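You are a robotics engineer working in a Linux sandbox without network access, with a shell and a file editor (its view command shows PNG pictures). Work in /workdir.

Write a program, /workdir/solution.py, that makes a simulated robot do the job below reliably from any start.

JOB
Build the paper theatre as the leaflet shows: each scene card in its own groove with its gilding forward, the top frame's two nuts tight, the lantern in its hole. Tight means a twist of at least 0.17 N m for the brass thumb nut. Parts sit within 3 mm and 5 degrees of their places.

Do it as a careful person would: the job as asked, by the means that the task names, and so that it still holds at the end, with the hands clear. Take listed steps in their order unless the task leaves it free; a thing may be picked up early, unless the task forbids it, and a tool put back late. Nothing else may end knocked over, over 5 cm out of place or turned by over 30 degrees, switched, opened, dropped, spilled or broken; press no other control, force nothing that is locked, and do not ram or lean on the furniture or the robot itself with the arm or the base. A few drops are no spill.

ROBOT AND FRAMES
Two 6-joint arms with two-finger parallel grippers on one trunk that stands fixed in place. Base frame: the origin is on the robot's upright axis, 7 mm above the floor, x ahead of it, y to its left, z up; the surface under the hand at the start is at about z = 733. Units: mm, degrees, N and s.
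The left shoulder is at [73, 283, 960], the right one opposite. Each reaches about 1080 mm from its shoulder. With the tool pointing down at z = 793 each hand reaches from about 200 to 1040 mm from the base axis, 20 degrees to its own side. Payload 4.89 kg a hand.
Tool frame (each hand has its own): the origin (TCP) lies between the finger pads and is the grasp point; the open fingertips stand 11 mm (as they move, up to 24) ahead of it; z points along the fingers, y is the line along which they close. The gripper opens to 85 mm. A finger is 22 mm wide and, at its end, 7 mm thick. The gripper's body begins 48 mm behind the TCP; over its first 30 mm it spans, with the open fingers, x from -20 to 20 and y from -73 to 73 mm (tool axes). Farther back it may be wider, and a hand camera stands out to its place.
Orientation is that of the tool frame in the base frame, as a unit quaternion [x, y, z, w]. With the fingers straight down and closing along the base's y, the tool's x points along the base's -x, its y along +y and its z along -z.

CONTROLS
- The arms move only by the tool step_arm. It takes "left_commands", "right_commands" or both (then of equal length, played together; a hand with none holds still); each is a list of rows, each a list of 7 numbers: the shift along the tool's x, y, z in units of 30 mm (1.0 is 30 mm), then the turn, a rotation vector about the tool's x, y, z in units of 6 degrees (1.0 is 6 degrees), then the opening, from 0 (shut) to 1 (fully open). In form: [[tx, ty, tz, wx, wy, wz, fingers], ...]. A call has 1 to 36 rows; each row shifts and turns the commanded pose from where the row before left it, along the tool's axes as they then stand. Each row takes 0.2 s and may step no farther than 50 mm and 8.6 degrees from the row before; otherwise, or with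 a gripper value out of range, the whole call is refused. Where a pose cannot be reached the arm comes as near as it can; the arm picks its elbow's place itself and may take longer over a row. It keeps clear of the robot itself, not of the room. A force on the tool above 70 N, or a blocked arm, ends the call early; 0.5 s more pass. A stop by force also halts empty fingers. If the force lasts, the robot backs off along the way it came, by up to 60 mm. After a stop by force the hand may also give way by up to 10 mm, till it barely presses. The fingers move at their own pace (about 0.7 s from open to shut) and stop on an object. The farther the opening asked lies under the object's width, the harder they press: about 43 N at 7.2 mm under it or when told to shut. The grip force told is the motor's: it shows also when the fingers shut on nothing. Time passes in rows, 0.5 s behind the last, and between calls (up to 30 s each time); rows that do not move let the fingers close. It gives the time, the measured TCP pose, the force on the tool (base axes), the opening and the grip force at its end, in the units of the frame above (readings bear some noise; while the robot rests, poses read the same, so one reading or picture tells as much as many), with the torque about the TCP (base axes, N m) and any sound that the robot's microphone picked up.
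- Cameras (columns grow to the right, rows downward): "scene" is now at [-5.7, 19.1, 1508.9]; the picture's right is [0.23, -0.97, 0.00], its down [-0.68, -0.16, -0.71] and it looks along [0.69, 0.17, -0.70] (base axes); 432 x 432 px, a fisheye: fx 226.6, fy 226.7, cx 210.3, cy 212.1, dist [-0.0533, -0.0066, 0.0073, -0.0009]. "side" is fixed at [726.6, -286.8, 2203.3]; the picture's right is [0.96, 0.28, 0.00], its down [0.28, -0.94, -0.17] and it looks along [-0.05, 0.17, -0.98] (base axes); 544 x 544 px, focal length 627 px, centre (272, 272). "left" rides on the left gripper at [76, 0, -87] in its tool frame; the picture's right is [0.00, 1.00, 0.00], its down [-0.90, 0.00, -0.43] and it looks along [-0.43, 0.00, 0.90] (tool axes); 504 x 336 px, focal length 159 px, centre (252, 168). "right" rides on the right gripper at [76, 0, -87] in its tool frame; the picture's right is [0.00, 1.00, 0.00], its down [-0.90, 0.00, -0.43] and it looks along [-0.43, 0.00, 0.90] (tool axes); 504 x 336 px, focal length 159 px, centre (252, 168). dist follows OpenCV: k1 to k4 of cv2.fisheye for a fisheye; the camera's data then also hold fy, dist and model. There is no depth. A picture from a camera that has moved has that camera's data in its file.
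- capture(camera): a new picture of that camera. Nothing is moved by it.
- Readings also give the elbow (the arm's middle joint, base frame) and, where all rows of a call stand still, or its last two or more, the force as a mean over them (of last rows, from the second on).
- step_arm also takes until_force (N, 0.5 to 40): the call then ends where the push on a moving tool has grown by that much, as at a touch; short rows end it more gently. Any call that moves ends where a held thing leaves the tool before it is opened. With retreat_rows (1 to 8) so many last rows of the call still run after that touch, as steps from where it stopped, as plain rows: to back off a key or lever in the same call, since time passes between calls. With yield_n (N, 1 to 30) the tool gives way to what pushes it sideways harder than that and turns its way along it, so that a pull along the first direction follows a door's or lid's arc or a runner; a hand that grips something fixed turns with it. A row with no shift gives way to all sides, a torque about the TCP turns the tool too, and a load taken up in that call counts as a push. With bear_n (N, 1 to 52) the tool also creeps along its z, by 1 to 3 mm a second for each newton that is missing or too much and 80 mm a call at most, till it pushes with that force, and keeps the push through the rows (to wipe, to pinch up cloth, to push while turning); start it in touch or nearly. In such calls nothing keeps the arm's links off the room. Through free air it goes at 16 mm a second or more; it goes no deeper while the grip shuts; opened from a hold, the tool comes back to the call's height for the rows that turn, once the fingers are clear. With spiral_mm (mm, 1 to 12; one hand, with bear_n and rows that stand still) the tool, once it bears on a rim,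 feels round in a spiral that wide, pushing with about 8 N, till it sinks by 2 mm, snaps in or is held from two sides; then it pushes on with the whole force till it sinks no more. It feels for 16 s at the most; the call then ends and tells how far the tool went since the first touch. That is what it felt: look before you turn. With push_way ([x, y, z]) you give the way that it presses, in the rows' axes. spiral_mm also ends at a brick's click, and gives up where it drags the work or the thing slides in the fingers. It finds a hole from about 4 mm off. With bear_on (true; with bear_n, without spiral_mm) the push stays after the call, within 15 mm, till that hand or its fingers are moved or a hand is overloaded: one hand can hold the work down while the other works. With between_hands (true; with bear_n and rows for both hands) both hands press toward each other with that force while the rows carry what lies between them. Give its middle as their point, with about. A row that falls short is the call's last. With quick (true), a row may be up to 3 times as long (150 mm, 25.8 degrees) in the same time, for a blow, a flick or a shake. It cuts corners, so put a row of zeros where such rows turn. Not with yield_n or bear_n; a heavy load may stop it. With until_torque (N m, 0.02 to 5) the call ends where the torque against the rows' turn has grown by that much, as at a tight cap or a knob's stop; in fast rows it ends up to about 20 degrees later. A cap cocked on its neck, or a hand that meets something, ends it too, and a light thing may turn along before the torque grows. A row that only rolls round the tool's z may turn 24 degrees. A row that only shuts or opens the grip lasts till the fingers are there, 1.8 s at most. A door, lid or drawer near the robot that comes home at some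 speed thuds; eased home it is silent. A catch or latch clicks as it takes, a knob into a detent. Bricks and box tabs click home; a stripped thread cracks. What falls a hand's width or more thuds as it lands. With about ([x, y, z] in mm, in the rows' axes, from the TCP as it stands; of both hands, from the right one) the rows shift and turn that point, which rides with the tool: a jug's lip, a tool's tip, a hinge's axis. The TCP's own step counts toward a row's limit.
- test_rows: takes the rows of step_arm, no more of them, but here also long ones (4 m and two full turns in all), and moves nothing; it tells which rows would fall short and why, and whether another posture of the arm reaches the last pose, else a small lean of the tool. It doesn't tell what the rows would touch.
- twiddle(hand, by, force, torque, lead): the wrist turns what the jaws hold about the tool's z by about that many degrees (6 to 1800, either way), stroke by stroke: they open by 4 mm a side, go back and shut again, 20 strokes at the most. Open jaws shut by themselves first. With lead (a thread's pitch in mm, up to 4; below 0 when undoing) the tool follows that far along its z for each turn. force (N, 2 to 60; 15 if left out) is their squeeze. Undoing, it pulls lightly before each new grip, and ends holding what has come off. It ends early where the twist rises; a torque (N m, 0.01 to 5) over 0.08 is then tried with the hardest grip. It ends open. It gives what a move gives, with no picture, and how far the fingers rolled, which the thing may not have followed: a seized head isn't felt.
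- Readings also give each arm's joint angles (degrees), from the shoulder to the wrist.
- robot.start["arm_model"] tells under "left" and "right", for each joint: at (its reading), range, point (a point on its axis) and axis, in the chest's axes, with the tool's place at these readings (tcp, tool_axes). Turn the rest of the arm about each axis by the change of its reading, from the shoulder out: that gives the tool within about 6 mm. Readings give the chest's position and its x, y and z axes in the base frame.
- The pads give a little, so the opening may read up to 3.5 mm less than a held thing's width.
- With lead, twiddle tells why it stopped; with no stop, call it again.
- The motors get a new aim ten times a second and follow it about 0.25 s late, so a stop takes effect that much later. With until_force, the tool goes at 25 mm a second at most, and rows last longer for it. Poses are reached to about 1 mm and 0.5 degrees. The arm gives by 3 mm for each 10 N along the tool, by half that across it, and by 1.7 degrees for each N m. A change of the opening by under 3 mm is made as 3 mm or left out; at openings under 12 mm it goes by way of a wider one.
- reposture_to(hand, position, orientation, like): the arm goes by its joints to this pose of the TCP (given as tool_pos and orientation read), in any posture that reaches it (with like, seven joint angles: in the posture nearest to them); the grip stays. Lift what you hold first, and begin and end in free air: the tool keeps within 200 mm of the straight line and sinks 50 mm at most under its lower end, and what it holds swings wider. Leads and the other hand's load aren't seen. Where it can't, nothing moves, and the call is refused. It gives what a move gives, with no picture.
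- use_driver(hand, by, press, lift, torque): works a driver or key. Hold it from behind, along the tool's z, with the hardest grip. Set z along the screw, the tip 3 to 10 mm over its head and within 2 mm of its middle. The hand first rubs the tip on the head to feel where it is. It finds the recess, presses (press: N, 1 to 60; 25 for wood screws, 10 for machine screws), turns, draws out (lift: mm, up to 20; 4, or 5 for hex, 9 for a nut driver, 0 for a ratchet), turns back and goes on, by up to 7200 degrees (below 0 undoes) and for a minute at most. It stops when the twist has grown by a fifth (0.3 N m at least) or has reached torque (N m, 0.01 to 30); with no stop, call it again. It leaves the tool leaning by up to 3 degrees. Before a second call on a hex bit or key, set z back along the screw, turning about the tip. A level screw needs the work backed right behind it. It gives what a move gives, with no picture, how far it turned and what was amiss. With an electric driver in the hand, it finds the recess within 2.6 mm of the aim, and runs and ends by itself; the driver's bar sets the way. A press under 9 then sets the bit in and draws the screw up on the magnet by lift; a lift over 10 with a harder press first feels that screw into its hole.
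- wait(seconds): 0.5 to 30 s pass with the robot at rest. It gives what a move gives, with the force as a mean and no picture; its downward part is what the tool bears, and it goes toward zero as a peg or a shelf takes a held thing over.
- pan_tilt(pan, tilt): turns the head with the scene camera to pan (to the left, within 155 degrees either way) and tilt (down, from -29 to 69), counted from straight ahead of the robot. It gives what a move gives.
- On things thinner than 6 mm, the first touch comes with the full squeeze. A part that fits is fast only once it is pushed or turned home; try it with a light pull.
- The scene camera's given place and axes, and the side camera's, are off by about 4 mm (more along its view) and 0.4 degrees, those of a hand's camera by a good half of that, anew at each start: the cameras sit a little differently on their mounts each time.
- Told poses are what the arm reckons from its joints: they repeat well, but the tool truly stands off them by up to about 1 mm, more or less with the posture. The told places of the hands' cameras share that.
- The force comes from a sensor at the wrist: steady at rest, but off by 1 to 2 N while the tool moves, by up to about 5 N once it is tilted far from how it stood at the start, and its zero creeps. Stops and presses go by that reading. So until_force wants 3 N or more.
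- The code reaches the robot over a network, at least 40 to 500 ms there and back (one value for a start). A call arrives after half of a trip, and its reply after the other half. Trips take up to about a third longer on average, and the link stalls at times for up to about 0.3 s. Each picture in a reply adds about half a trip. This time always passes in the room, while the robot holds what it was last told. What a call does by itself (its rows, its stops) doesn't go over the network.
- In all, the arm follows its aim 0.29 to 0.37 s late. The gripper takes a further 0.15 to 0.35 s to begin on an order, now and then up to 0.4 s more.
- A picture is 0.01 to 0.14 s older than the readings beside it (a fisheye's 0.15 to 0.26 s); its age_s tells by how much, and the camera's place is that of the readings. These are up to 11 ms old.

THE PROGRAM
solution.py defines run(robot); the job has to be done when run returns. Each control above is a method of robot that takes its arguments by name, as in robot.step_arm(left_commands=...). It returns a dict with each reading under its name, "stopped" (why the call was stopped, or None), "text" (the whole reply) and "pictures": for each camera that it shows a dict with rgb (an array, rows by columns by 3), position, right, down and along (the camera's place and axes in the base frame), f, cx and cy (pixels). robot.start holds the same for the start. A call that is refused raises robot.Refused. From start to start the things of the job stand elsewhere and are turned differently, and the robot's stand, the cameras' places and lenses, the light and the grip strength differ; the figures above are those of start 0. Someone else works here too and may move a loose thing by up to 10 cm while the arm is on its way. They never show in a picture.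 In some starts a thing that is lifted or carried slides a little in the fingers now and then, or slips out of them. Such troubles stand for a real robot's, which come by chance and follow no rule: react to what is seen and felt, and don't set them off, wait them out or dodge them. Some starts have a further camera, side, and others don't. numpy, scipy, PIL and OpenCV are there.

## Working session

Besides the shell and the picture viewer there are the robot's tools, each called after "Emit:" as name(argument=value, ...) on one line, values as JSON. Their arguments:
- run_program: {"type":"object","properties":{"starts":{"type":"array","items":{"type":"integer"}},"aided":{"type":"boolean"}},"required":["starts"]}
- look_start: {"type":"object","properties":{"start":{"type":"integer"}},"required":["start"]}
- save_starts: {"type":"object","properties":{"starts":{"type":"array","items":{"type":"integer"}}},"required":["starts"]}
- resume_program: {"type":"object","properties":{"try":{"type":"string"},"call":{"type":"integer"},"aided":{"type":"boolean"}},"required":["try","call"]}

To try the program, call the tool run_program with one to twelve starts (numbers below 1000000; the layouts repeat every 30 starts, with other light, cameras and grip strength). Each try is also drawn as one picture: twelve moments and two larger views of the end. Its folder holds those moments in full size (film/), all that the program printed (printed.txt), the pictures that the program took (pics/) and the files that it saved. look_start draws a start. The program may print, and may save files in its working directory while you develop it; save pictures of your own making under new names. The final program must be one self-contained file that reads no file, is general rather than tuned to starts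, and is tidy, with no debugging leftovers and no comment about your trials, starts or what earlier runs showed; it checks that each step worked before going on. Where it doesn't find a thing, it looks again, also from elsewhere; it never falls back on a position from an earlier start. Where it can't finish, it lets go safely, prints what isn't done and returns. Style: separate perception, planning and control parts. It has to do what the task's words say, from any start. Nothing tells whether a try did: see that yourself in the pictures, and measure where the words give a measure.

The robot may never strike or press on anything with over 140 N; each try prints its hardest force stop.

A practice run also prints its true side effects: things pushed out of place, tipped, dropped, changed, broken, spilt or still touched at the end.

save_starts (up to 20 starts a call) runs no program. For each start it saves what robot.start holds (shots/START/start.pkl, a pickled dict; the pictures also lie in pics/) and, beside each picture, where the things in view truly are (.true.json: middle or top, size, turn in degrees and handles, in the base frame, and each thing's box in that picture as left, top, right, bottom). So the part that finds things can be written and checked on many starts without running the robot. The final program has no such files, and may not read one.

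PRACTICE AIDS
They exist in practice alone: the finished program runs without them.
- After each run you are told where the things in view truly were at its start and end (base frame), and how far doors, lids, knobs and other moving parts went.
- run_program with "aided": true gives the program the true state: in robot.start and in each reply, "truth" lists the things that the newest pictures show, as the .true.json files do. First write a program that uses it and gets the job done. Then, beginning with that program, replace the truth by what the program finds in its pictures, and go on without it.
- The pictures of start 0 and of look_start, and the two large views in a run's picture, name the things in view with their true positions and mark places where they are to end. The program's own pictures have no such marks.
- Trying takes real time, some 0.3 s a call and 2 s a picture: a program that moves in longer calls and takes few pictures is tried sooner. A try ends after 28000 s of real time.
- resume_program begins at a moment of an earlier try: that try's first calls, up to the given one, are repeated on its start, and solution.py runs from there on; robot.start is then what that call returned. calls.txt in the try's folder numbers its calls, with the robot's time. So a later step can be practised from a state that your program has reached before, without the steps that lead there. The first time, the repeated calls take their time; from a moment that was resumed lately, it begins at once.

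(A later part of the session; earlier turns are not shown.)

View /workdir/tmp/a.png

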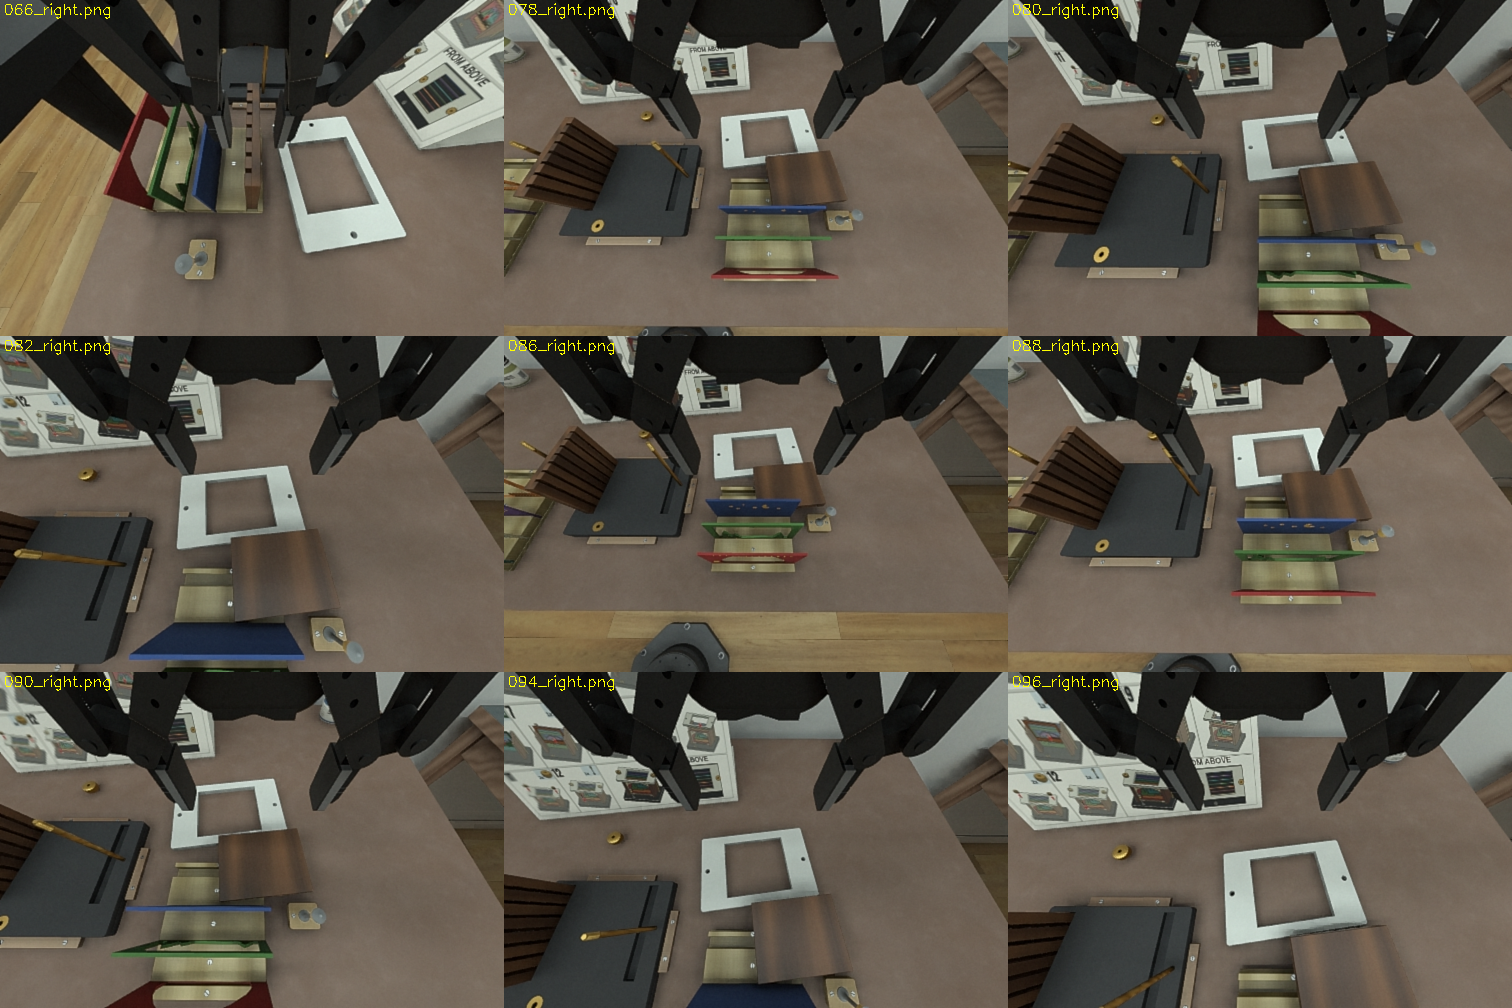

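```bash
cd /workdir && cat src/40_planning.py
```

```text
# ======================================================================================
# Planning: reach, clearance and the choice of hand and grasp
# ======================================================================================


WIDEST_HEADING = 170.0  # the wrist never turns the camera through the back


class Kinematics:
    def __init__(self, start, side):
        model = start["arm_model"][side]
        chest = pose_of(np.array(start["chest axes"]).T, start["chest position"])
        real = norm(model["axis"], axis=1) > 0
        self.rest, self.limits = np.array(model["at"])[real], np.array(model["range"])[real]
        self.points = apply(chest, model["point"])[real]
        self.axes = (np.array(model["axis"]) @ chest[:3, :3].T)[real]
        self.tool = chest @ pose_of(np.array(model["tool_axes"]).T, model["tcp"])

    def forward(self, joints):
        """The tool's pose and its Jacobian (turns weighted as at 300 mm)."""
        chain, lines = np.eye(4), []
        for axis, point, angle in zip(self.axes, self.points, joints - self.rest):
            lines.append((chain[:3, :3] @ axis, apply(chain, point)))
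            chain = chain @ shift(*point) @ turn(*(axis * angle)) @ shift(*-point)
        tool = chain @ self.tool
        axes, points = map(np.array, zip(*lines))
        return tool, np.c_[np.cross(axes, tool[:3, 3] - points), 300 * axes].T

    def slack(self, goal):
        """Degrees left to the nearest joint limit, a straight elbow included; -1 if out of reach."""
        joints = self.rest.copy()
        for _ in range(30):
            tool, jacobian = self.forward(joints)
            spin = cv2.Rodrigues(goal[:3, :3] @ tool[:3, :3].T)[0].ravel()
            error = np.r_[goal[:3, 3] - tool[:3, 3], 300 * spin]
            if norm(error) < 1:
                return min((joints - self.limits[:, 0]).min(), (self.limits[:, 1] - joints).min())
            step = np.degrees(np.linalg.solve(jacobian.T @ jacobian + 25 * np.eye(6), jacobian.T @ error))
            joints = np.clip(joints + step * min(1, 25 / np.abs(step).max()), *self.limits.T)
        return -1.0


@dataclass
class Grip:
    """How a shape is held."""
    width: float  # of the part between the pads
    opening: float  # of the fingers as they come
    release: float  # of the fingers as they leave
    depth: float  # of the fingertips below the part's top
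    lift: float  # that takes the part clear of its rack and its neighbours
    places: list  # (x, y, yaw of the tool) in the part's frame
    leans: tuple
    slides: tuple  # how far the part may shift along and turn about the tool's axes
    short: float = -5.0  # the hand ends at least this far above where it would seat the part
    drop: float = 3.5  # let go at most this far above its seat, the part slides home
    tolerance: float = 1.8  # of the width
    rolls: tuple = (0,)  # of the tool about its own axis

    def fits(self, opening):
        return abs(opening - self.width) < self.tolerance

    def poses(self):
        """The tool's poses in the part's frame."""
        for (x, y, yaw), lean, roll in itertools.product(self.places, self.leans, self.rolls):
            corner = 11 * np.sin(np.radians(abs(lean)))
            tips = shift(x, y, corner - self.depth) @ pointing_down(yaw, lean)
            yield tips @ turn(z=roll) @ shift(z=-tip_reach(self.width))


def all_round(step):
    return [(0, 0, yaw) for yaw in range(-180, 180, step)]


GRIPS = {
    Wall: Grip(14, 34, 24, 30, 90, [(0, 28, -90), (0, -28, 90)], (0, 10, 20), (1, 0, 4, 0, 4, 0)),
    Card: Grip(3, 22, 12.5, 12, 90, [(0, 15, -90), (0, -15, 90)], (0, 8), (0.8, 0, 3, 0, 4, 0),
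               short=3, drop=12),
    Frame: Grip(FRAME_BAR, 37, 27, 7.5, 40, [(x, 0, yaw) for x in (57.5, -57.5) for yaw in (90, -90)],
                (0, 8, 16, -8, -16), (2, 0, 4, 4, 4, 0), drop=12),
    Nut: Grip(2 * NUT_RADIUS, 42, 34, 10, 40, all_round(15), (0, 10, 20), (0.3, 0, 4, 0, 0, 0), drop=4),
    Lantern: Grip(2 * LANTERN_RADIUS, 35, 27, 20, 40, all_round(30), (0, 10, 20), (0.3, 0, 4, 4, 4, 0)),
}
RESCUE_SLIDES = (2, 0.5, 2, 3, 3, 3)


def seating_grips(thing):
    """The grips with which a thing can be put straight into its seat."""
    grip = GRIPS[thing.shape]
    if not thing.upright:
        return []
    if thing.fallen and thing.shape in (Wall, Card):  # it may lean on its neighbour
        return [replace(grip, depth=depth) for depth in (grip.depth, 12, 6)]
    return [grip]


def rescue_grips(kind):
    """The grips with which a fallen part can be picked up: the lantern by its post, a wall or
    card by the faces at one end, and a card by a side bar with one finger in its window."""
    shape, slides, grips = SHAPES[kind], RESCUE_SLIDES, []
    if shape is Lantern:
        grips += [Grip(2 * LANTERN_POST, 16, 20, 51.5, 40, [(x, 0, yaw)], (sense * lean,), slides,
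                       tolerance=4)
                  for yaw, sense in ((0, 1), (180, -1)) for x, lean in ((2, 70), (3.5, 80))]
    if shape in (Wall, Card):
        width, length, height = 2 * shape.boxes[0].half
        grips += [Grip(width, width + 12, width + 10, height - 18, 40,
                       [(0, side * (length / 2 - 14), 90 * side)], (lean,), slides)
                  for side in (1, -1) for lean in (-60, -72)]
    if kind in SIDE_BARS:
        width, depth = SIDE_BARS[kind]
        for face, side, lean in itertools.product((1, -1), (1, -1), (55, 72, 89)):
            place = face * (11 * np.cos(np.radians(lean)) - 4), side * (CARD_WIDTH - width) / 2, 0
            grips.append(Grip(width, width + 18, width + 10, depth + 23, 40, [place], (-lean * face,),
                              slides, tolerance=4))
    return grips


def heading(tool):
    """The yaw of a tool that points down; 0 has the camera on the robot's side."""
    return np.degrees(np.arctan2(-tool[0, 1], tool[1, 1]))


@cache
def hand_points(*openings):
    return np.vstack([box.surface(7) for box in sum(map(finger_boxes, openings), WRIST_BOXES)])


def clearance(points, pose, obstacles):
    points = apply(pose, points)
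    return min((box.distance(points).min() for box in obstacles), default=np.inf)


def stand_off(thing, tool, distance=45):
    """Where the hand comes from to grip a thing: from above, or along the fingers if it has fallen."""
    return tool @ shift(z=-distance) if thing.fallen else raised(tool, distance)


def cruising(tool, plinth, load):
    """The same pose, high enough to take the fingers and their load (boxes in the tool frame)
    over the studs, even if the load sags."""
    hang = tip_reach(0)
    for box in load:
        corners = box.surface(np.inf) @ tool[:3, :3].T
        hang = max(hang, 8 + (0.1 * norm(corners[:, :2], axis=1) - corners[:, 2]).max())
    return raised(tool, max(0, plinth[2, 3] + STUD_TOP + 12 + hang - tool[2, 3]))


@dataclass
class Plan:
    arm: object
    grip: Grip
    grasp: np.ndarray  # the tool in the part's frame
    seat: np.ndarray  # the part's goal in the plinth's frame
    merit: float


def plan_transfer(arms, scene, thing, grips, seats, holder=()):
    """The hand, the grasp and the one of seats(grasp) that leave the most room to reach and
    to pass things by, or None. holder gives the boxes of a hand that holds the thing."""
    obstacles, best = scene.boxes(but=[thing]) + scene.fixtures, None
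    around = [*obstacles, *holder]
    if thing.fallen:  # the fingers may touch what it lies on
        table = slab(-50, -2).moved(scene.table)
        supports = [*moved(scene.theatre.boxes, scene.plinth), *scene.fixtures, table]
        around = moved(supports, shift(z=-8)) + scene.loose_boxes(but=[thing])
    for grip, grasp in ((grip, grasp) for grip in grips for grasp in grip.poses()):
        pick, load = thing.stance @ grasp, moved(thing.shape.boxes, inv(grasp))
        passed = [pick, stand_off(thing, pick)] if thing.fallen else [pick]
        room = min(clearance(hand_points(grip.opening, grip.width), pose, around) for pose in passed)
        for seat in seats(grasp) if room > 2 and abs(heading(pick)) <= WIDEST_HEADING else ():
            put = scene.plinth @ seat @ grasp
            merit = min(room, 12) / 6 - max(tilt_of(pick), tilt_of(put)) / 10
            merit -= (abs(heading(pick)) + abs(heading(put))) / 360
            if abs(heading(put)) > WIDEST_HEADING or (best and merit + 1.5 < best.merit):
                continue
            room_to_put = clearance(hand_points(grip.release), raised(put, max(grip.short, 0)), obstacles)
            if room_to_put < -1.5:
                continue
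            merit += min(room_to_put - 5, 0) / 2
            poses = [pick, put, *(cruising(pose, scene.plinth, load) for pose in (pick, put))]
            for arm in arms:
                slack = min(arm.kinematics.slack(pose) for pose in poses)
                crossing = max(0, -arm.sign * pick[1, 3] / 100 - 1)
                total = merit + min(slack, 45) / 30 - crossing - 2 * scene.times_missed(arm.side, pick)
                if slack > 6 and (best is None or total > best.merit):
                    best = Plan(arm, grip, grasp, seat, total)
    return best


def facing_robot(seats):
    """Seats for a round part, turned so that the hand comes from the robot's side."""
    return lambda grasp: [seat @ turn(z=yaw - heading(grasp))
                          for seat in seats for yaw in (0, 30, -30, 60, -60)]


def shifting_lantern(spots):
    """Grips of a lying lantern, by its post or by its two ends, and seats that lay it on these spots."""
    sides = [(*apply(turn(z=yaw), (4 - abs(yaw) / 10, 0, 0))[:2], yaw) for yaw in (0, 20, -20)]
    post = Grip(2 * LANTERN_POST, 14, 20, 42, 40, sides, (60, 75, 90, 105, 120), RESCUE_SLIDES,
                short=0, tolerance=4, rolls=(0, 180))
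    ends = replace(post, width=LANTERN_HEIGHT, opening=77, release=77, depth=44.5, leans=(90,),
                   rolls=(90, -90))
    lying = postures([LANTERN_RADIUS], (90, -90, 135, -135), [90], -LANTERN_HEIGHT / 2)
    return [post, replace(post, depth=55), ends], lambda grasp: [
        spot @ posture @ turn(z=-yaw_of(grasp @ turn(y=-90))) for spot in spots for posture in lying]


def shifting_nut(nut, spots):
    """Grips of a nut, and seats that set it on these spots. If it is not upright, they tip it by
    about a quarter turn: from its head onto its rim, or from its rim onto its boss."""
    if nut.upright:
        return [GRIPS[Nut]], facing_robot([raised(spot, NUT_HEIGHT) for spot in spots])
    grip = replace(GRIPS[Nut], depth=7.5, leans=(-165,), slides=RESCUE_SLIDES, short=0)
    if tilt_of(nut.pose) > 45:
        grip = replace(grip, depth=13, leans=(-75, -90), places=[(-4, 0, 0)])
    tools = [raised(spot, NUT_RADIUS) @ pointing_down(yaw, -65) @ shift(z=-tip_reach(grip.width))
             for spot in spots for yaw in (115, -115)]
    return [grip], lambda grasp: [tool @ inv(grasp) for tool in tools]


def plan_shifting(arms, scene, thing):
    """How to set a small part down in front of the plinth, where both hands get at it; or None."""
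    if thing.shape not in (Nut, Lantern):
        return None
    spots, boxes = [shift(-135, y, -PLINTH_HEIGHT) for y in (0, -50, 50)], scene.boxes(but=[thing])
    free = [spot for spot in spots if clearance(spot[None, :3, 3], scene.plinth, boxes) > 35]
    grips, seats = shifting_nut(thing, free) if thing.shape is Nut else shifting_lantern(free)
    return plan_transfer(arms, scene, thing, grips, seats)


def plan_hand_over(arms, scene, thing, seats):
    """A plan for one hand to pick up a lying part and hold it upright in mid-air, and one for
    the other hand to take it from there to its seat; or None."""
    ahead = inv(scene.plinth) @ shift(scene.plinth[0, 3] - 100, 0, scene.plinth[2, 3] + 250)
    without, pairs = replace(scene, loose=[other for other in scene.loose if other is not thing]), []
    for (giver, taker), grip in itertools.product((arms, arms[::-1]), rescue_grips(thing.kind)):
        held_up = ahead @ turn(z=-65 * giver.sign - yaw_of(next(grip.poses()) @ turn(y=-90)))
        if first := plan_transfer([giver], scene, thing, [grip], lambda grasp: [held_up]):
            upright = Thing(thing.kind, scene.plinth @ held_up)
            hand = moved(finger_boxes(grip.release) + WRIST_BOXES, upright.pose @ first.grasp)
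            if second := plan_transfer([taker], without, upright, seating_grips(upright), seats, hand):
                pairs.append((first, second))
    return max(pairs, key=lambda pair: pair[0].merit + pair[1].merit, default=None)


def hooking_path(wall, plan):
    """Poses of the tool that take its front finger down before a wall in a leaning pose, and
    then along with the wall's top edge, ever deeper, till the hand is over the wall's foot."""
    grip, foot = plan.grip, level(wall @ shift(z=-WALL_HEIGHT))
    spare = (grip.opening - grip.width) / 2
    tilts = np.linspace(tilt_of(wall), np.degrees(spare / WALL_HEIGHT), 5)
    edges = [apply(turn(y=-tilt), (-grip.width / 2, 0, WALL_HEIGHT)) for tilt in tilts]
    path = [shift(*edge) @ shift(grip.opening / 2, 0, grip.depth - depth)
            for edge, depth in zip(edges, (4.5, 5, 8, 12, 16))]
    return [foot @ pose @ plan.grasp for pose in (shift(-4) @ path[0], *path)]


def plan_screwing(arms, nut):
    """The hand that best reaches straight down to a nut, and its pose there."""
    grasp = next(GRIPS[Nut].poses())
    poses = [shift(*apply(nut, grasp[:3, 3])) @ pointing_down(yaw) for yaw in (0, 45, -45)]
    choices = [(min(arm.kinematics.slack(pose), arm.kinematics.slack(raised(pose, 40))), arm, pose)
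               for arm in arms for pose in poses]
    slack, arm, pose = max(choices, key=lambda choice: choice[0])
    if slack < 3:
        raise Trouble("no hand reaches straight down to a nut")
    return arm, pose


def within_reach(arm, pose):
    """The pose, drawn toward the arm's shoulder as far as needed."""
    for _ in range(40):
        if arm.kinematics.slack(pose) > 10:
            break
        pose = shift(*15 * unit((arm.kinematics.points[0] - pose[:3, 3]) * (1, 1, 0))) @ pose
    return pose


def blend(a, b, share):
    """A pose between two that point down, never turning through the back."""
    yaw = heading(a) + share * (heading(b) - heading(a))
    rest_a, rest_b = (turn(z=-heading(pose))[:3, :3] @ pose[:3, :3] for pose in (a, b))
    lean = nudge(share * six_of(pose_of(rest_a.T @ rest_b, 0)))
    place = a[:3, 3] + share * (b[:3, 3] - a[:3, 3])
    return shift(*place) @ turn(z=yaw) @ pose_of(rest_a, 0) @ lean


def detour(scene, start, goal, load, obstacles):
    """Poses from start to goal that swing toward the robot as far as the obstacles require,
    and whether they clear them. load holds the boxes of what is carried, in the tool frame."""
    points = np.vstack([hand_points(40)[::6], *(box.surface(15) for box in load)])
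    needed = min(20, *(clearance(points, pose, obstacles) - 1 for pose in (start, goal)))
    for back in range(0, 241, 40):
        way = shift(*-back * scene.plinth[:3, 0])
        stops = [start, way @ start, way @ blend(start, goal, 0.5), way @ goal, goal]
        passed = [blend(a, b, share) for a, b in zip(stops, stops[1:]) for share in (0.25, 0.5, 0.75, 1)]
        if min(clearance(points, pose, obstacles) for pose in passed) > needed:
            return stops, True
    return stops, False


def route(scene, start, goal, load, low=False):
    """Poses from start to goal that go over the theatre and keep off the leaflet.
    A low route goes round the theatre's front instead, if that way is free."""
    if low:
        ends = [raised(pose, max(start[2, 3], goal[2, 3]) - pose[2, 3]) for pose in (start, goal)]
        stops, free = detour(scene, *ends, load, scene.boxes() + scene.fixtures)
        if free:
            return [*stops, goal]
    ends = [cruising(pose, scene.plinth, load) for pose in (start, goal)]
    leaflet = [box for thing in scene.known("leaflet") for box in thing.boxes]
    return [*detour(scene, *ends, load, leaflet)[0], goal]
```

```bash
cd /workdir && for r in $(ls runs | cut -d_ -f1 | sort | uniq -c | awk '$1>=4{print $2}'); do python3 sm.py $r 2>/dev/null | grep -o "^[0-9]*_start[0-9]*\|\[[^]]*EVENT[^]]*\]" | awk '/^[0-9]/{s=$0;next}{print s,$0}'; done | cut -c1-110; sed -n 150,185p src/60_job.py
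```

```text
017_start4 [card hill@109 p2 h0 EVENT#121]
017_start4 [nut 1@407 p2 h0 EVENT#420]
018_start9 [card sky@72 p3 h0 EVENT#79 EVENT#93]
020_start10 [wall 1@23 p2 h1 EVENT#33]
021_start11 [card forest@180 p3 h1 EVENT#190 EVENT#203 gone211]
021_start12 [card fence@188 p2 h1 EVENT#195]
021_start14 [tighten_nuts@359 p0 h0 EVENT#444]
021_start15 [card fence@191 p2 h1 EVENT#200]
021_start17 [card sky@72 p3 h6 EVENT#80 SETDOWN gone178]
027_start11 [card forest@180 p3 h1 EVENT#188 EVENT#201]
027_start19 [frame@270 p2 h1 EVENT#280]
027_start19 [nut -1@315 p2 h1 EVENT#325]
027_start20 [lantern@440 p1 h0 EVENT#449]
028_start21 [wall -1@62 p2 h1 EVENT#71]
028_start22 [card sky@72 p2 h1 EVENT#79]
028_start24 [card forest@175 p2 h1 EVENT#185]
028_start29 [card hill@129 p2 h1 EVENT#140]
028_start29 [frame@316 p2 h1 EVENT#327]
028_start29 [lantern@506 p1 h0 EVENT#515 EVENT#516]
028_start31 [frame@259 p8 h0 EVENT#271 gone286 gone296 gone306 gone316 gone326 gone336 noplan]
028_start32 [card fence@175 p8 h0 EVENT#184 gone213 gone232 gone247 gone261 gone279 gone293 gone309]
033_start35 [nut 1@357 p2 h1 EVENT#366]
033_start39 [wall 1@24 p3 h1 EVENT#32 EVENT#48]
033_start39 [card sky@121 p2 h1 EVENT#128]
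033_start43 [wall -1@47 p6 h0 EVENT#56 gone108]
052_start41 [nut -1@320 p2 h1 EVENT#332]
052_start43 [card hill@112 p2 h1 EVENT#120]
052_start43 [frame@302 p2 h1 EVENT#314]
052_start46 [wall 1@23 p2 h1 EVENT#30]
052_start50 [card arch@269 p35 h0 EVENT#277 EVENT#294 noplan noplan noplan noplan noplan noplan noplan noplan 
052_start51 [card hill@95 p2 h1 EVENT#105]
052_start52 [nut 1@332 p2 h1 EVENT#340]
053_start54 [wall 1@23 p2 h1 EVENT#31]
053_start55 [nut 1@339 p2 h1 EVENT#349]
053_start56 [card sky@75 p2 h1 EVENT#82]
053_start61 [nut 1@339 p2 h1 EVENT#354]
053_start63 [card town@161 p2 h1 EVENT#171]
053_start63 [nut 1@388 p3 h2 EVENT#396 EVENT#411]
053_start64 [card curtain@224 p2 h1 EVENT#234]
064_start65 [card fence@183 p2 h1 EVENT#192]
064_start66 [lantern@458 p16 h2 EVENT#467 noplan noplan noplan unseated unseated unseated]
064_start69 [card curtain@234 p2 h1 EVENT#241]
064_start72 [card hill@104 p2 h1 EVENT#111]
064_start72 [card town@146 p2 h1 EVENT#153]
064_start72 [nut 1@371 p6 h1 EVENT#381 noplan SETDOWN noplan SETDOWN]
064_start74 [nut -1@306 p2 h1 EVENT#316]
066_start77 [card hill@99 p2 h1 EVENT#109]
066_start77 [card forest@173 p2 h1 EVENT#182]
066_start77 [card curtain@242 p2 h1 EVENT#250]
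066_start77 [nut 1@382 p2 h1 EVENT#389]
066_start81 [lantern@440 p14 h1 EVENT#448 noplan noplan noplan noplan noplan]
069_start104 [frame@276 p3 h1 gone281 EVENT#302]
069_start106 [card fence@209 p2 h1 EVENT#217]
069_start107 [card hill@100 p2 h1 EVENT#109]
069_start109 [card fence@198 p40 h1 EVENT#209 noplan noplan noplan noplan noplan noplan noplan noplan noplan n
072_start118 [wall -1@47 p2 h1 EVENT#58]
072_start118 [card hill@127 p2 h1 EVENT#135]
072_start122 [card sky@113 p2 h1 EVENT#124]

    def take(self, thing, plan, goal):
        """Grip a thing and lift it; False if that failed."""
        if self.close_on(thing, plan, goal):
            plan.arm.move(raised(plan.arm.pose, plan.grip.lift), stride=6)
        return plan.arm.hold is not None

    def pick(self, thing, plan):
        """Look at a loose thing from close by and take it; False if that failed."""
        arm, scene = plan.arm, self.scene
        arm.grip(plan.grip.opening)
        with suppress(FellShort):
            self.travel(arm, stand_off(thing, thing.stance @ plan.grasp))
        there = arm.near(stand_off(thing, thing.stance @ plan.grasp)) and (
            scene.confirm(arm.look(), thing) or thing.shape is Card)
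        scene.loose.remove(thing)
        if not there or not self.take(thing, plan, thing.stance @ plan.grasp):
            scene.misses.append((arm.side, thing.stance @ plan.grasp))
            return False
        if thing.shape in (Frame, Nut) and not self.check_hold(arm, arm.look()):
            self.set_down(arm)  # it was shifted after the look
        return arm.hold is not None

    @staticmethod
    def check_hold(arm, view):
        """See how the held part lies in the fingers now; False if it is not seen there."""
        hold = arm.hold
        if not hold.grip.fits(arm.opening):
            raise Slipped(f"the part slipped out of the {arm.side} hand")
        measured = measure_in_hand(view, hold.thing.shape, hold.picked, hold.grip.slides)
        if measured is not None:
            hold.measured = measured
        return measured is not None

    @staticmethod
    def let_go(arm, away=(0, 0, 30)):
```

```bash
cd /workdir && cat src/30_vision.py | sed -n 1,420p
```

```text
# ======================================================================================
# Perception: pictures, edge fitting and searching
# ======================================================================================


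@dataclass
class View:
    """A hand camera's picture, with the tool's pose and opening at that moment."""
    image: np.ndarray
    focal: float
    centre: np.ndarray
    tool: np.ndarray
    mount: np.ndarray
    opening: float
    grey: np.ndarray  # the plinth's log colour as this camera shows it

    @property
    def camera(self):
        return self.tool @ self.mount

    def pixels(self, in_camera):
        return self.centre + self.focal * in_camera[..., :2] / np.maximum(in_camera[..., 2:], 1e-3)

    def sample(self, pixels):
        pixels = np.clip(pixels, -1e4, 1e4).astype(np.float32)
        return cv2.remap(self.image, pixels[..., 0], pixels[..., 1], cv2.INTER_CUBIC,
                         borderMode=cv2.BORDER_REPLICATE)

    def shows(self, points, blockers=(), fingers=True):
        """Which points of the base frame are in the picture and not hidden."""
        in_camera = apply(inv(self.camera), points)
        pixels = self.pixels(in_camera)
        seen = (in_camera[..., 2] > 5) & (pixels > 3).all(-1)
        seen &= (pixels < np.array(self.image.shape[1::-1]) - 4).all(-1)
        if fingers:
            blockers = [*blockers, *(box.grown(1.5).moved(self.tool)
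                                     for box in finger_boxes(self.opening))]
        for box in blockers:
            seen[seen] = ~box.hides(self.camera[:3, 3], points[seen])
        return seen

    def tones(self, blockers=()):
        """The picture's log colours against the plinth's; NaN where the hand or a blocker shows."""
        tones = np.log(cv2.GaussianBlur(self.image, (0, 0), 0.7) + 12) - np.float32(self.grey)
        for box in [*blockers, *moved(finger_boxes(self.opening), self.tool)]:
            points = apply(inv(self.camera), box.surface(20))
            pixels = np.clip(self.pixels(points[points[:, 2] > 5]), -5000, 5000)
            if len(pixels) > 2:
                cv2.fillConvexPoly(tones, cv2.convexHull(pixels.astype(np.int32)), (np.nan,) * 3)
        return tones

    def tones_at(self, tones, in_camera):
        pixels = np.clip(self.pixels(in_camera), -1e4, 1e4).astype(np.float32)
        return cv2.remap(tones, pixels, None, cv2.INTER_LINEAR, borderValue=(np.nan,) * 3)


def strongest_edges(view, pixels, normals, bright, reach):
    """Offset along each normal and strength of the best edge within reach pixels."""
    at = np.arange(-reach - 1.5, reach + 1.6, 0.25)
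    along = normals[:, None, ::-1] * [1, -1]
    middle = pixels[:, None] + at[:, None] * normals[:, None]
    profile = sum(view.sample(middle + k * along) for k in (-1, 0, 1)) / 3
    slope, at = profile[:, 4:] - profile[:, :-4], at[2:-2]
    strength = norm(slope, axis=2) * (slope.sum(2) * bright[:, None] >= 0)
    peak = np.zeros(strength.shape, bool)
    peak[:, 3:-3] = (strength[:, 3:-3] >= strength[:, 2:-4]) & (strength[:, 3:-3] > strength[:, 4:-2])
    merit = peak * np.sqrt(strength) * np.exp(-0.5 * (at / reach) ** 2)
    rows, best = np.arange(len(pixels)), np.clip(merit.argmax(1), 3, len(at) - 4)
    a, b, c = (strength[rows, best + k] for k in (-2, 0, 2))
    offset = at[best] + 0.5 * np.clip(0.5 * (a - c) / np.minimum(a - 2 * b + c, -1e-6), -1, 1)
    return offset, b * peak[rows, best]


@dataclass
class Fit:
    values: np.ndarray  # the unknowns
    spread: np.ndarray  # their standard deviations
    support: float  # the share of visible edge samples that found their edge
    count: int  # the number of those samples
    pose: np.ndarray = None

    @property
    def merit(self):
        """Samples that found their edge less those that did not."""
        return self.count * (2 - 1 / max(self.support, 1e-3))


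def fit_edges(views, shape, place, sigma, reaches, blockers=(), start=None):
    """Find the unknowns for which the shape's edges lie on those of the pictures.
    place(values, view) is the shape's pose; sigma says how far from 0 the unknowns may be."""
    sigma = np.asarray(sigma, float)
    values = np.zeros(len(sigma)) if start is None else np.array(start, float)
    for reach in reaches:
        matches = [match_edges(view, shape, place(values, view), reach, blockers) for view in views]
        visible = sum(match[-1] for match in matches)

        def misses(trial):
            return np.concatenate([
                (view.pixels(apply(inv(view.camera) @ place(trial, view), points)) * normals).sum(1)
                - found for view, (points, normals, found, _) in zip(views, matches)])

        for _ in range(4):
            miss = misses(values)
            slopes = np.stack([(misses(values + 0.01 * step) - miss) / 0.01
                               for step in np.eye(len(sigma))], 1)
            scale = max(0.3, reach / 4)
            weights = 1 / (1 + (miss / scale) ** 2) / (2 * scale) ** 2
            stiffness = slopes.T @ (slopes * weights[:, None]) + np.diag(sigma ** -2)
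            values = values - np.linalg.solve(stiffness, slopes.T @ (weights * miss) + values / sigma ** 2)
    count = int((np.abs(misses(values)) < getattr(shape, "leeway", 0.6)).sum())
    return Fit(values, np.sqrt(np.diag(inv(stiffness))), count / max(visible, 1), count)


def match_edges(view, shape, pose, reach, blockers):
    """The shape's visible edge samples that have an edge near them in the picture: points,
    picture normals, the found edges' places along those, and the number of visible samples."""
    eye = apply(inv(pose), view.camera[:3, 3])
    edges = shape.edges(eye)
    own = [box.grown(-0.3).moved(pose) for box in getattr(shape, "solid", shape.boxes)]
    edges = edges[view.shows(apply(pose, edges[:, :3]), [*own, *blockers], shape is not OpenHand)]
    to_camera = inv(view.camera) @ pose
    pixels = view.pixels(apply(to_camera, edges[:, :3]))
    ahead = view.pixels(apply(to_camera, edges[:, :3] + edges[:, 3:6])) - pixels
    usable = norm(ahead, axis=1) > 0.05
    edges, pixels, normals = edges[usable], pixels[usable], unit(ahead[usable])[:, ::-1] * [1, -1]
    if not len(edges):
        return edges[:, :3], normals, np.zeros(0), 0
    offset, strength = strongest_edges(view, pixels, normals, edges[:, 6], reach)
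    found = strength > 5
    return edges[found, :3], normals[found], ((pixels * normals).sum(1) + offset)[found], len(edges)


def align(views, shape, guess, sigma, reaches=(4, 2.5, 1.5, 1.5), blockers=(), lying=np.eye(4)):
    """Refine the pose of a shape that is lying so against a guess. sigma bounds the shifts and
    turns in the guess's axes."""
    def place(values, _=None):
        return guess @ nudge(values) @ lying

    fit = fit_edges(views, shape, place, sigma, reaches, blockers)
    fit.pose = place(fit.values)
    return fit


def calibrate_mount(views):
    """The camera's true place on the gripper, from the open gripper's own outline."""
    def place(values, view):
        return view.camera @ inv(CAMERA_MOUNT @ nudge(values))

    best = None
    for start in np.vstack([np.zeros(3), 4 * np.eye(3), -4 * np.eye(3)]):
        fit = fit_edges(views, OpenHand, place, (4, 4, 4, 0.4, 0.4, 0.4), (10, 6, 3, 1.5, 1.5),
                        start=np.r_[start, 0, 0, 0])
        if best is None or fit.support > best.support:
            best = fit
        if best.support > 0.8:
            break
    if best.support < 0.5:
        raise Trouble("the hand camera does not show the gripper clearly")
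    return CAMERA_MOUNT @ nudge(best.values)


def calibrate_roll(views, plinth):
    """How far the gripper is rolled against its readings, and the plinth's pose, from views
    of the plinth taken some way apart."""
    def place(values, view):
        unroll = view.tool @ turn(z=-values[6]) @ inv(view.tool)
        return unroll @ plinth @ nudge(values[:6])

    fit = fit_edges(views, Plinth, place, (5, 5, 8, 0.1, 0.1, 2, 0.5), (5, 3, 2, 1.5, 1.5))
    if fit.support < 0.5:
        raise Trouble("the plinth is not where it seemed to be")
    return fit.values[6], plinth @ nudge(fit.values[:6])


def contrasts(pairs, weight=1.0):
    """Probes: two points whose colours are compared, and a weight."""
    pairs = np.reshape(pairs, (-1, 6))
    return np.c_[pairs, np.full(len(pairs), weight)]


def across(edges, inside, outside, weight=1.0):
    """Probes across edge samples, from their left (as seen from above) to their right."""
    left = np.cross([0, 0, 1], edges[:, 3:6])
    return contrasts(np.c_[edges[:, :3] + inside * left, edges[:, :3] - outside * left], weight)


def outline(corners, spacing):
    return np.vstack([line((*a, 0), (*b, 0), spacing, 10)
                      for a, b in zip(corners, corners[1:] + corners[:1])])


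def colour_gap(a, b, lightness_weight):
    """How unlike two log colours are; their hue counts for more than their lightness."""
    miss = a - np.float32(b)
    lightness = miss.mean(-1)
    return np.sqrt(np.maximum((miss ** 2).sum(-1) - (3 - lightness_weight ** 2) * lightness ** 2, 0))


def towards(colour, full):
    """Rates two log colours by how far the first goes beyond the second in one direction."""
    return lambda first, second: np.clip((first - second) @ np.float32(colour) / full, -1, 1)


def unlike(full):
    return lambda first, second: np.minimum(norm(first - second, axis=-1) / full, 1)


def painted(colour, tolerance):
    """Rates two log colours by how well the first matches this one and differs from the second."""
    return lambda first, second: (np.exp(-(colour_gap(first, colour, 0.3) / tolerance) ** 2)
                                  * np.minimum(colour_gap(first, second, 0.7) / 0.2, 1))


def postures(heights, yaws=(0,), pitches=(0,), pivot=0.0):
    """A shape's poses over a point of the table; pivot is the z of its own point that is there."""
    return [shift(z=height) @ turn(z=yaw) @ turn(y=pitch) @ shift(z=-pivot)
            for height, yaw, pitch in itertools.product(heights, yaws, pitches)]


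@dataclass
class Pattern:
    """How a shape is told from its surroundings."""
    shape: type
    postures: list
    probes: np.ndarray
    rate: object
    step: float  # of the search
    score: float  # the least score of the probes
    play: tuple  # how far the shape may be from where the probes fit best
    merit: float  # the least merit of its edge fit
    sure: float = 0.6  # the least score of the probes in all views at once
    racked: bool = False  # whether a rack hides its foot
    sweep: float = 1.4  # how far the search reaches, in heights of the camera
    ways: tuple = (np.eye(4),)  # in which the shape may lie that the probes do not tell apart

    def cover(self, table):
        return [slab(0, RACK_HEIGHT).moved(table)] * self.racked

    @property
    def points(self):
        return self.probes[:, :6].reshape(-1, 3)

    def scores(self, view, tones, in_camera):
        """A score for each set of the probes' points, given in the camera's frame."""
        seen, weights = view.tones_at(tones, in_camera), self.probes[:, 6]
        return np.nan_to_num(self.rate(seen[:, ::2], seen[:, 1::2])) @ weights / weights.clip(0).sum()


UPRIGHT = {pattern.shape: pattern for pattern in (
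    Pattern(Plinth, postures([PLINTH_HEIGHT], range(-30, 31, 4)),
            across(outline(rectangle(86, 100), 25), 7, 7),
            towards((-1, -1, -1), 0.9), 6, 0.4, (6, 6, 20, 0.1, 0.1, 3), 60),
    Pattern(Leaflet, postures([0], range(-30, 31, 3)),
            np.vstack([across(line((0, 210, 0), (0, -210, 0), 28, 10), 7, 9),
                       across(Leaflet.edges(None)[::8], 7, 9)]),
            towards((1, 1, 1), 0.9), 7, 0.25, (6, 8, 1, 0.1, 2, 2), 20),
    Pattern(Wall, postures([RACK_FLOOR + WALL_HEIGHT]),
            contrasts([(x, y + dy, 0, -4, y, 0) for y in GROOVES for x, dy in ((-4, 8), (-4, -8), (2, 0))]),
            towards((1, 1, 1), 1.8), 2, 0.4, (3, 3, 2, 0.3, 1.5, 1.5), 160, racked=True),
    Pattern(Card, postures([RACK_FLOOR + CARD_HEIGHT]),
            np.vstack([contrasts([(0, y, 0, x, y, 0) for y in range(-60, 61, 20) for x in (4.5, -4.5)]),
                       contrasts([(0, s * 63, 0, 0, s * 71, 0) for s in (1, -1)], 4),
                       contrasts([(0, y - 21, 0, 0, y, 0) for y in range(-42, 64, 21)], -2)]),
            unlike(0.45), 1.5, 0.25, (2, 4, 0.7, 0.2, 2.5, 0.5), 30, racked=True),
    Pattern(Frame, postures([FRAME_THICKNESS], range(-90, 90, 6)),
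            np.vstack([across(outline(rectangle(66, 99), 28), 7, 7),
                       across(outline(rectangle(49, 56)[::-1], 28), 7, 7)]),
            towards((1, 1, 1), 0.9), 6, 0.3, (6, 6, 2, 0.2, 0.2, 5), 60),
    Pattern(Nut, postures([NUT_HEIGHT]),
            np.vstack([across(circle(0, 0, 0, 12.5, 10), 4.5, 8), across(circle(0, 0, 0, 8, 5), 0, -8)]),
            towards((0.3, 1, -1), 0.35), 2.5, 0.5, (3, 3, 1, 0.1, 0.1, 0.1), 25),
    Pattern(Lantern, postures([RACK_FLOOR + LANTERN_HEIGHT]),
            np.vstack([across(circle(0, 0, z, LANTERN_RADIUS, 8), 4, 4) for z in (-7, -60)]),
            towards((-1, 0, 1), 0.2), 2, 0.7, (2, 2, 1, 1, 1, 0.1), 30))}
ROW_PLAY = 0.6  # how far a card may stand aside from where it is expected in its rack


def fallen_pattern(kind):
    """How a part is told that leans, lies on its side, or lies on something else."""
    pattern = replace(UPRIGHT[SHAPES[kind]], play=(6, 6, 6, 8, 8, 8), racked=False, sweep=0.8)
    on_top = PLINTH_HEIGHT + FRAME_TOP
    if kind == "frame":
        return replace(pattern, postures=postures([18, 35, on_top + 5], range(-90, 90, 6)))
    if kind == "nut":
        on_rim = postures([-6], range(0, 360, 30), [-90], -6)
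        head = circle(0, 0, -6, NUT_RADIUS, 12)
        probes = np.vstack([across(head, 8, 8, 4), across(head, 4, 5), across(head, 1.5, 2.5)])
        return replace(pattern, probes=probes, play=(4, 4, 7, 0.1, 0.1, 10), step=3.5, sure=0.76, merit=50,
                       postures=postures(np.array([0, RACK_HEIGHT, on_top]) + NUT_HEIGHT),
                       ways=(np.eye(4), Nut.UPTURNED, *on_rim))
    if kind == "wall":
        probes = np.vstack([
            across(line((7, -62, 0), (7, 62, 0), 16, 6), 3, 3),
            contrasts([(-4, y, 0, -4, y + 8, 0) for y in GROOVES], 2),
            contrasts([(3, y, 0, 3, y + 8, 0) for y in GROOVES], -1.5),
            contrasts([(7, s * 59, z, 7, s * 65, z) for s in (1, -1) for z in range(0, -91, -15)], 1.5)])
        return replace(pattern, probes=probes, rate=unlike(0.4), play=(4, 9, 3, 2, 4, 3),
                       postures=postures([RACK_HEIGHT - 3], (-5, 0, 5), range(-40, 1, 10), -WALL_HEIGHT))
    if kind == "lantern":
        yaws = range(0, 360, 12)
        probes = contrasts([(0, s * inner, z, 0, s * outer, z) for s in (1, -1) for z, inner, outer in
                            ((-11, 4, 9), (-17, 3, 8), (-27, 0, 5), (-42, 0, 5), (-57, 3, 10))]
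                           + [(-6, 0, -10, -6, 0, -5), (-5, 0, -18, -5, 0, -24)])
        colours = 2 * (2 * [GLASS] + 3 * [PEWTER]) + 2 * [GLASS]
        return replace(pattern, probes=probes, rate=painted(colours, 0.16), step=3, score=0.35, sure=0.68,
                       play=(5, 3, 4, 6, 30, 0.1),
                       postures=postures([LANTERN_RADIUS, RACK_HEIGHT + LANTERN_RADIUS], yaws, [90], -33)
                       + postures([RACK_HEIGHT], yaws, (64, 116), -33))
    ring = across(outline(rectangle(CARD_HEIGHT / 2, CARD_WIDTH / 2, CARD_HEIGHT / 2), 22), 5, 6)
    probes = contrasts(apply(turn(y=90), ring[:, :6].reshape(-1, 3)))
    if kind in SIDE_BARS:
        window = [(0, s * 62, z, 0, s * 30, z) for s in (1, -1) for z in (-38, -48)]
        probes = np.vstack([probes, contrasts(window, 1.5)])
    hue = np.array(CARDS[kind]) - np.mean(CARDS[kind])
    rate = painted(CARDS[kind] + 0.4 * hue, 0.18 + 0.35 * norm(hue))  # a face is richer than the top
    yaws, pitches = (-10, 0, 10), (-90, -70, -45, -25, 25, 45, 90, 103)
    return replace(pattern, probes=probes, rate=rate, step=4, score=0.25, sure=0.68, merit=100,
                   postures=postures([RACK_HEIGHT], yaws, pitches, -CARD_HEIGHT)
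                   + postures([RACK_HEIGHT - 3], yaws, (-110, 110), -CARD_HEIGHT / 2))


def search(view, pattern, table, blockers, count, rows=()):
    """The poses near the camera at which a pattern's probes fit best. If points are given as
    rows, only the lines through them along the table's x are searched."""
    above = shift(z=pattern.postures[0][2, 3])
    eye = apply(inv(table @ above), view.camera[:3, 3])
    span = np.arange(-pattern.sweep * eye[2], pattern.sweep * eye[2], pattern.step)
    lines = apply(inv(table), rows)[:, 1] if len(rows) else eye[1] + span
    cells = np.stack(np.meshgrid(eye[0] + span, lines, [0.0]), -1).reshape(-1, 3)
    cells = cells[view.shows(apply(table @ above, cells), fingers=False)]
    to_camera, tones = inv(view.camera) @ table, view.tones(blockers)
    offsets = (cells @ to_camera[:3, :3].T).astype(np.float32)
    scores = np.zeros((len(pattern.postures), len(cells)))
    for score, posture in zip(scores, pattern.postures):
        points = apply(to_camera @ posture, pattern.points).astype(np.float32)
        for first in range(0, len(cells), 8000):
            some = slice(first, first + 8000)
            score[some] = pattern.scores(view, tones, offsets[some, None] + points)
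    best, found = scores.max(0), []
    while len(found) < count and best.max(initial=0) > pattern.score:
        i = best.argmax()
        found.append(table @ shift(*cells[i]) @ pattern.postures[scores[:, i].argmax()])
        best[(np.abs(cells - cells[i])[:, :2] < (6 * pattern.step, 15 * pattern.step)).all(1)] = -1
    return found


def spot(views, pattern, table, blockers=(), count=3, rows=()):
    """Fits of the things on the table that match a pattern, the most convincing first.
    Each guess from one view has to hold up in all of them."""
    shape, fits = pattern.shape, []
    hiding, play = [*blockers, *pattern.cover(table)], list(pattern.play)
    if len(rows):
        play[1] = ROW_PLAY
    for view in views:
        for guess in search(view, pattern, table, blockers, count, rows):
            first = align([view], shape, guess, play, (5, 3, 2), hiding)
            if first.support > 0.45:
                fits.append(align(views, shape, first.pose, play, (3, 2, 1.5), hiding))
    distinct = []
    for fit in sorted(fits, key=lambda fit: -fit.merit):
        taken = [box for other in distinct for box in moved(shape.boxes, other.pose)]
        if fit.merit > pattern.merit and all(box.distance(fit.pose[:3, 3]) > 15 for box in taken):
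            distinct.append(fit)
    return [max((align(views, shape, fit.pose @ shift(aside), play, (2, 1.5, 1.5), hiding)
                 for aside in (0, 2.5, -2.5)),  # a thin part's one edge is easily taken for the other
                key=lambda fit: fit.merit) for fit in distinct]


def climb(views, pattern, guess):
    """The best score of a pattern in all views at once near a guess, and the pose that has it."""
    tones, middle = [view.tones() for view in views], pattern.points.mean(0)

    def cost(nudges):
        back = Rotation.from_rotvec(-nudges[3:].T, degrees=True).as_matrix()
        points = apply(guess, (pattern.points - middle) @ back + nudges[:3].T[:, None] + middle)
        return -np.mean([pattern.scores(view, seen, apply(inv(view.camera), points))
                         for view, seen in zip(views, tones)], 0)

    best = differential_evolution(cost, np.outer(pattern.play, (-2, 2)), maxiter=80, popsize=25, tol=0.001,
                                  seed=0, polish=False, updating="deferred", vectorized=True)
    return -best.fun, guess @ shift(*middle) @ nudge(best.x) @ shift(*-middle)


def spot_fallen(views, pattern, table, blockers):
    """Fits of a part that has fallen, the most convincing first. Its colours lead, as its
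    edges mingle with those of what it lies on."""
    found = [climb(views, pattern, guess)
             for view in views for guess in search(view, pattern, table, (), 3)]
    least = max([pattern.sure, *(score - 0.15 for score, _ in found)])
    fits = [max((align(views, pattern.shape, pose, pattern.play, (2, 2, 1.5, 1.5), blockers, lying)
                 for lying in pattern.ways), key=lambda fit: fit.merit * fit.support ** 2)
            for score, pose in found if score > least]
    return sorted((fit for fit in fits if fit.merit > pattern.merit), key=lambda fit: -fit.merit)


def colour_at(views, points):
    """The median log colour of some points of the base frame."""
    tones = np.vstack([view.tones_at(view.tones(), apply(inv(view.camera), points)[None])[0]
                       for view in views])
    tones = tones[np.isfinite(tones[:, 0])]
    return np.median(tones, 0) if len(tones) else np.zeros(3)


def name_cards(colours, names):
    """Match cards by their colours with these names; gives (number of the card, name)."""
    distances = colour_gap(np.reshape(colours, (-1, 1, 3)), [CARDS[name] for name in names], 0.5)
    pairs = zip(*linear_sum_assignment(np.minimum(distances, 0.3) ** 2))
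    return [(card, names[name]) for card, name in pairs if distances[card, name] < 0.3]


# ======================================================================================
# Perception: what is where
# ======================================================================================

LOST, GLIMPSED = 0, 1  # the merits of things that have to be looked at again
CLEARLY = 1.2  # a thing counts as fallen if that fits the pictures so many times better


def toppled_card(pose, dropped):
    """A card's outline fits both ways round and up. It topples about its foot, so it keeps
```

```bash
cd /workdir && cat > tmp/x.py <<'E'
import numpy as np
# start: plinth z, then x y z turn of left wall, right wall, 7 cards, frame, lantern, 2 nuts
T={125:(810,"728 95 804 -91 724 -43 804 88 773 25 807 -92 757 26 807 -92 741 26 807 -92 725 27 807 -92 710 27 807 -92 693 26 807 -92 678 28 807 -92 726 27 856 -91 640 70 790 0 723 -62 867 0 728 114 868 0"),
127:(813,"611 -119 807 -95 598 -257 807 85 652 -192 810 -95 636 -190 810 -95 620 -189 810 -95 604 -187 810 -95 589 -187 810 -95 573 -185 810 -95 557 -183 810 -95 604 -187 859 85 522 -138 793 0 612 -100 871 0 596 -275 871 0"),
128:(799,"669 -48 793 -90 670 -186 793 90 717 -116 796 -90 701 -117 796 -90 685 -116 796 -90 669 -118 796 -90 653 -118 796 -90 637 -116 796 -90 622 -118 796 -90 669 -118 846 -90 582 -76 780 0 669 -205 857 0 669 -29 857 0"),
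129:(812,"639 -138 806 -96 624 -275 806 84 679 -213 809 -97 663 -210 809 -97 647 -208 809 -97 631 -206 809 -97 615 -206 809 -97 599 -204 809 -97 583 -201 809 -97 631 -207 859 84 550 -155 793 0 641 -119 870 0 621 -294 870 0"),
130:(794,"712 108 788 -90 713 -31 788 90 760 38 791 -90 744 39 791 -90 728 38 791 -90 712 39 791 -90 696 39 791 -90 680 39 791 -90 664 37 791 -90 712 38 841 -90 625 80 775 0 712 126 852 0 712 -50 852 0"),
131:(814,"772 -111 808 -96 757 -249 808 84 812 -186 811 -97 796 -183 811 -97 780 -182 811 -97 764 -180 811 -96 748 -178 811 -96 732 -176 811 -97 717 -175 811 -97 764 -179 860 -96 683 -129 794 0 774 -92 872 0 754 -267 872 0"),
132:(809,"661 -107 803 -96 646 -244 803 84 701 -181 806 -96 685 -179 806 -96 669 -177 806 -96 654 -177 806 -96 638 -173 806 -96 622 -172 806 -96 606 -171 806 -96 654 -175 855 84 572 -125 790 0 644 -263 867 0 663 -88 867 0"),
133:(810,"617 12 804 -91 615 -126 804 89 664 -58 807 -91 648 -59 807 -91 632 -57 807 -91 616 -57 807 -91 600 -57 807 -91 584 -56 807 -91 568 -57 807 -91 616 -57 856 89 529 -14 790 0 617 31 868 0 614 -145 868 0"),
134:(798,"757 -160 792 -96 743 -297 792 84 797 -234 795 -96 781 -232 795 -96 766 -229 795 -96 750 -228 795 -96 734 -227 795 -96 718 -225 795 -96 702 -223 795 -96 750 -229 844 -96 668 -177 778 0 759 -141 856 0 741 -316 856 0"),
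135:(797,"756 -24 791 -94 745 -162 791 85 798 -97 794 -95 782 -97 794 -94 767 -94 794 -94 751 -94 794 -94 735 -93 794 -95 719 -90 794 -94 703 -90 794 -95 751 -93 843 86 667 -45 777 0 744 -181 855 0 757 -5 855 0"),
136:(808,"746 57 802 -90 746 -82 802 90 793 -13 805 -90 777 -12 805 -90 762 -13 805 -90 746 -11 805 -90 730 -13 805 -90 714 -13 805 -90 698 -14 805 -90 746 -13 854 -90 658 30 788 0 746 76 866 0 745 -100 866 0")}
want=np.array([(0,69.2,-6),(0,-69.2,-6),*[(16*k,0,-3) for k in range(3,-4,-1)],(0,0,46.5),(-87.1,42.1,-19.5),(0,88,58),(0,-88,58)])
for s,(m,t) in T.items():
    a=np.array(t.split(),float).reshape(-1,4); a[-2:]=sorted(a[-2:].tolist(),key=lambda r:-r[1])
    y=a[-2,:2]-a[-1,:2]; y/=np.linalg.norm(y); x=np.array([y[1],-y[0]]); d=a[:,:2]-a[-2:,:2].mean(0)
    e=np.linalg.norm(np.c_[d@x,d@y,a[:,2]-m]-want,axis=1)
    yaw=np.degrees(np.arctan2(x[1],x[0]))-90
    print(s,'worst %.1f mm, %.1f deg'%(e.max(),np.abs((a[:10,3]-yaw+90)%180-90).max()))
E
python3 tmp/x.py; cmp solution.py tmp/solution_073.py && echo "solution.py is the tested file"
```

```text
125 worst 1.2 mm, 0.6 deg
127 worst 1.3 mm, 0.2 deg
128 worst 1.4 mm, 0.0 deg
129 worst 1.3 mm, 0.5 deg
130 worst 1.0 mm, 0.0 deg
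131 worst 1.5 mm, 0.5 deg
132 worst 1.6 mm, 0.2 deg
133 worst 1.5 mm, 0.0 deg
134 worst 1.1 mm, 0.1 deg
135 worst 1.7 mm, 0.8 deg
136 worst 2.3 mm, 0.3 deg
solution.py is the tested file
```

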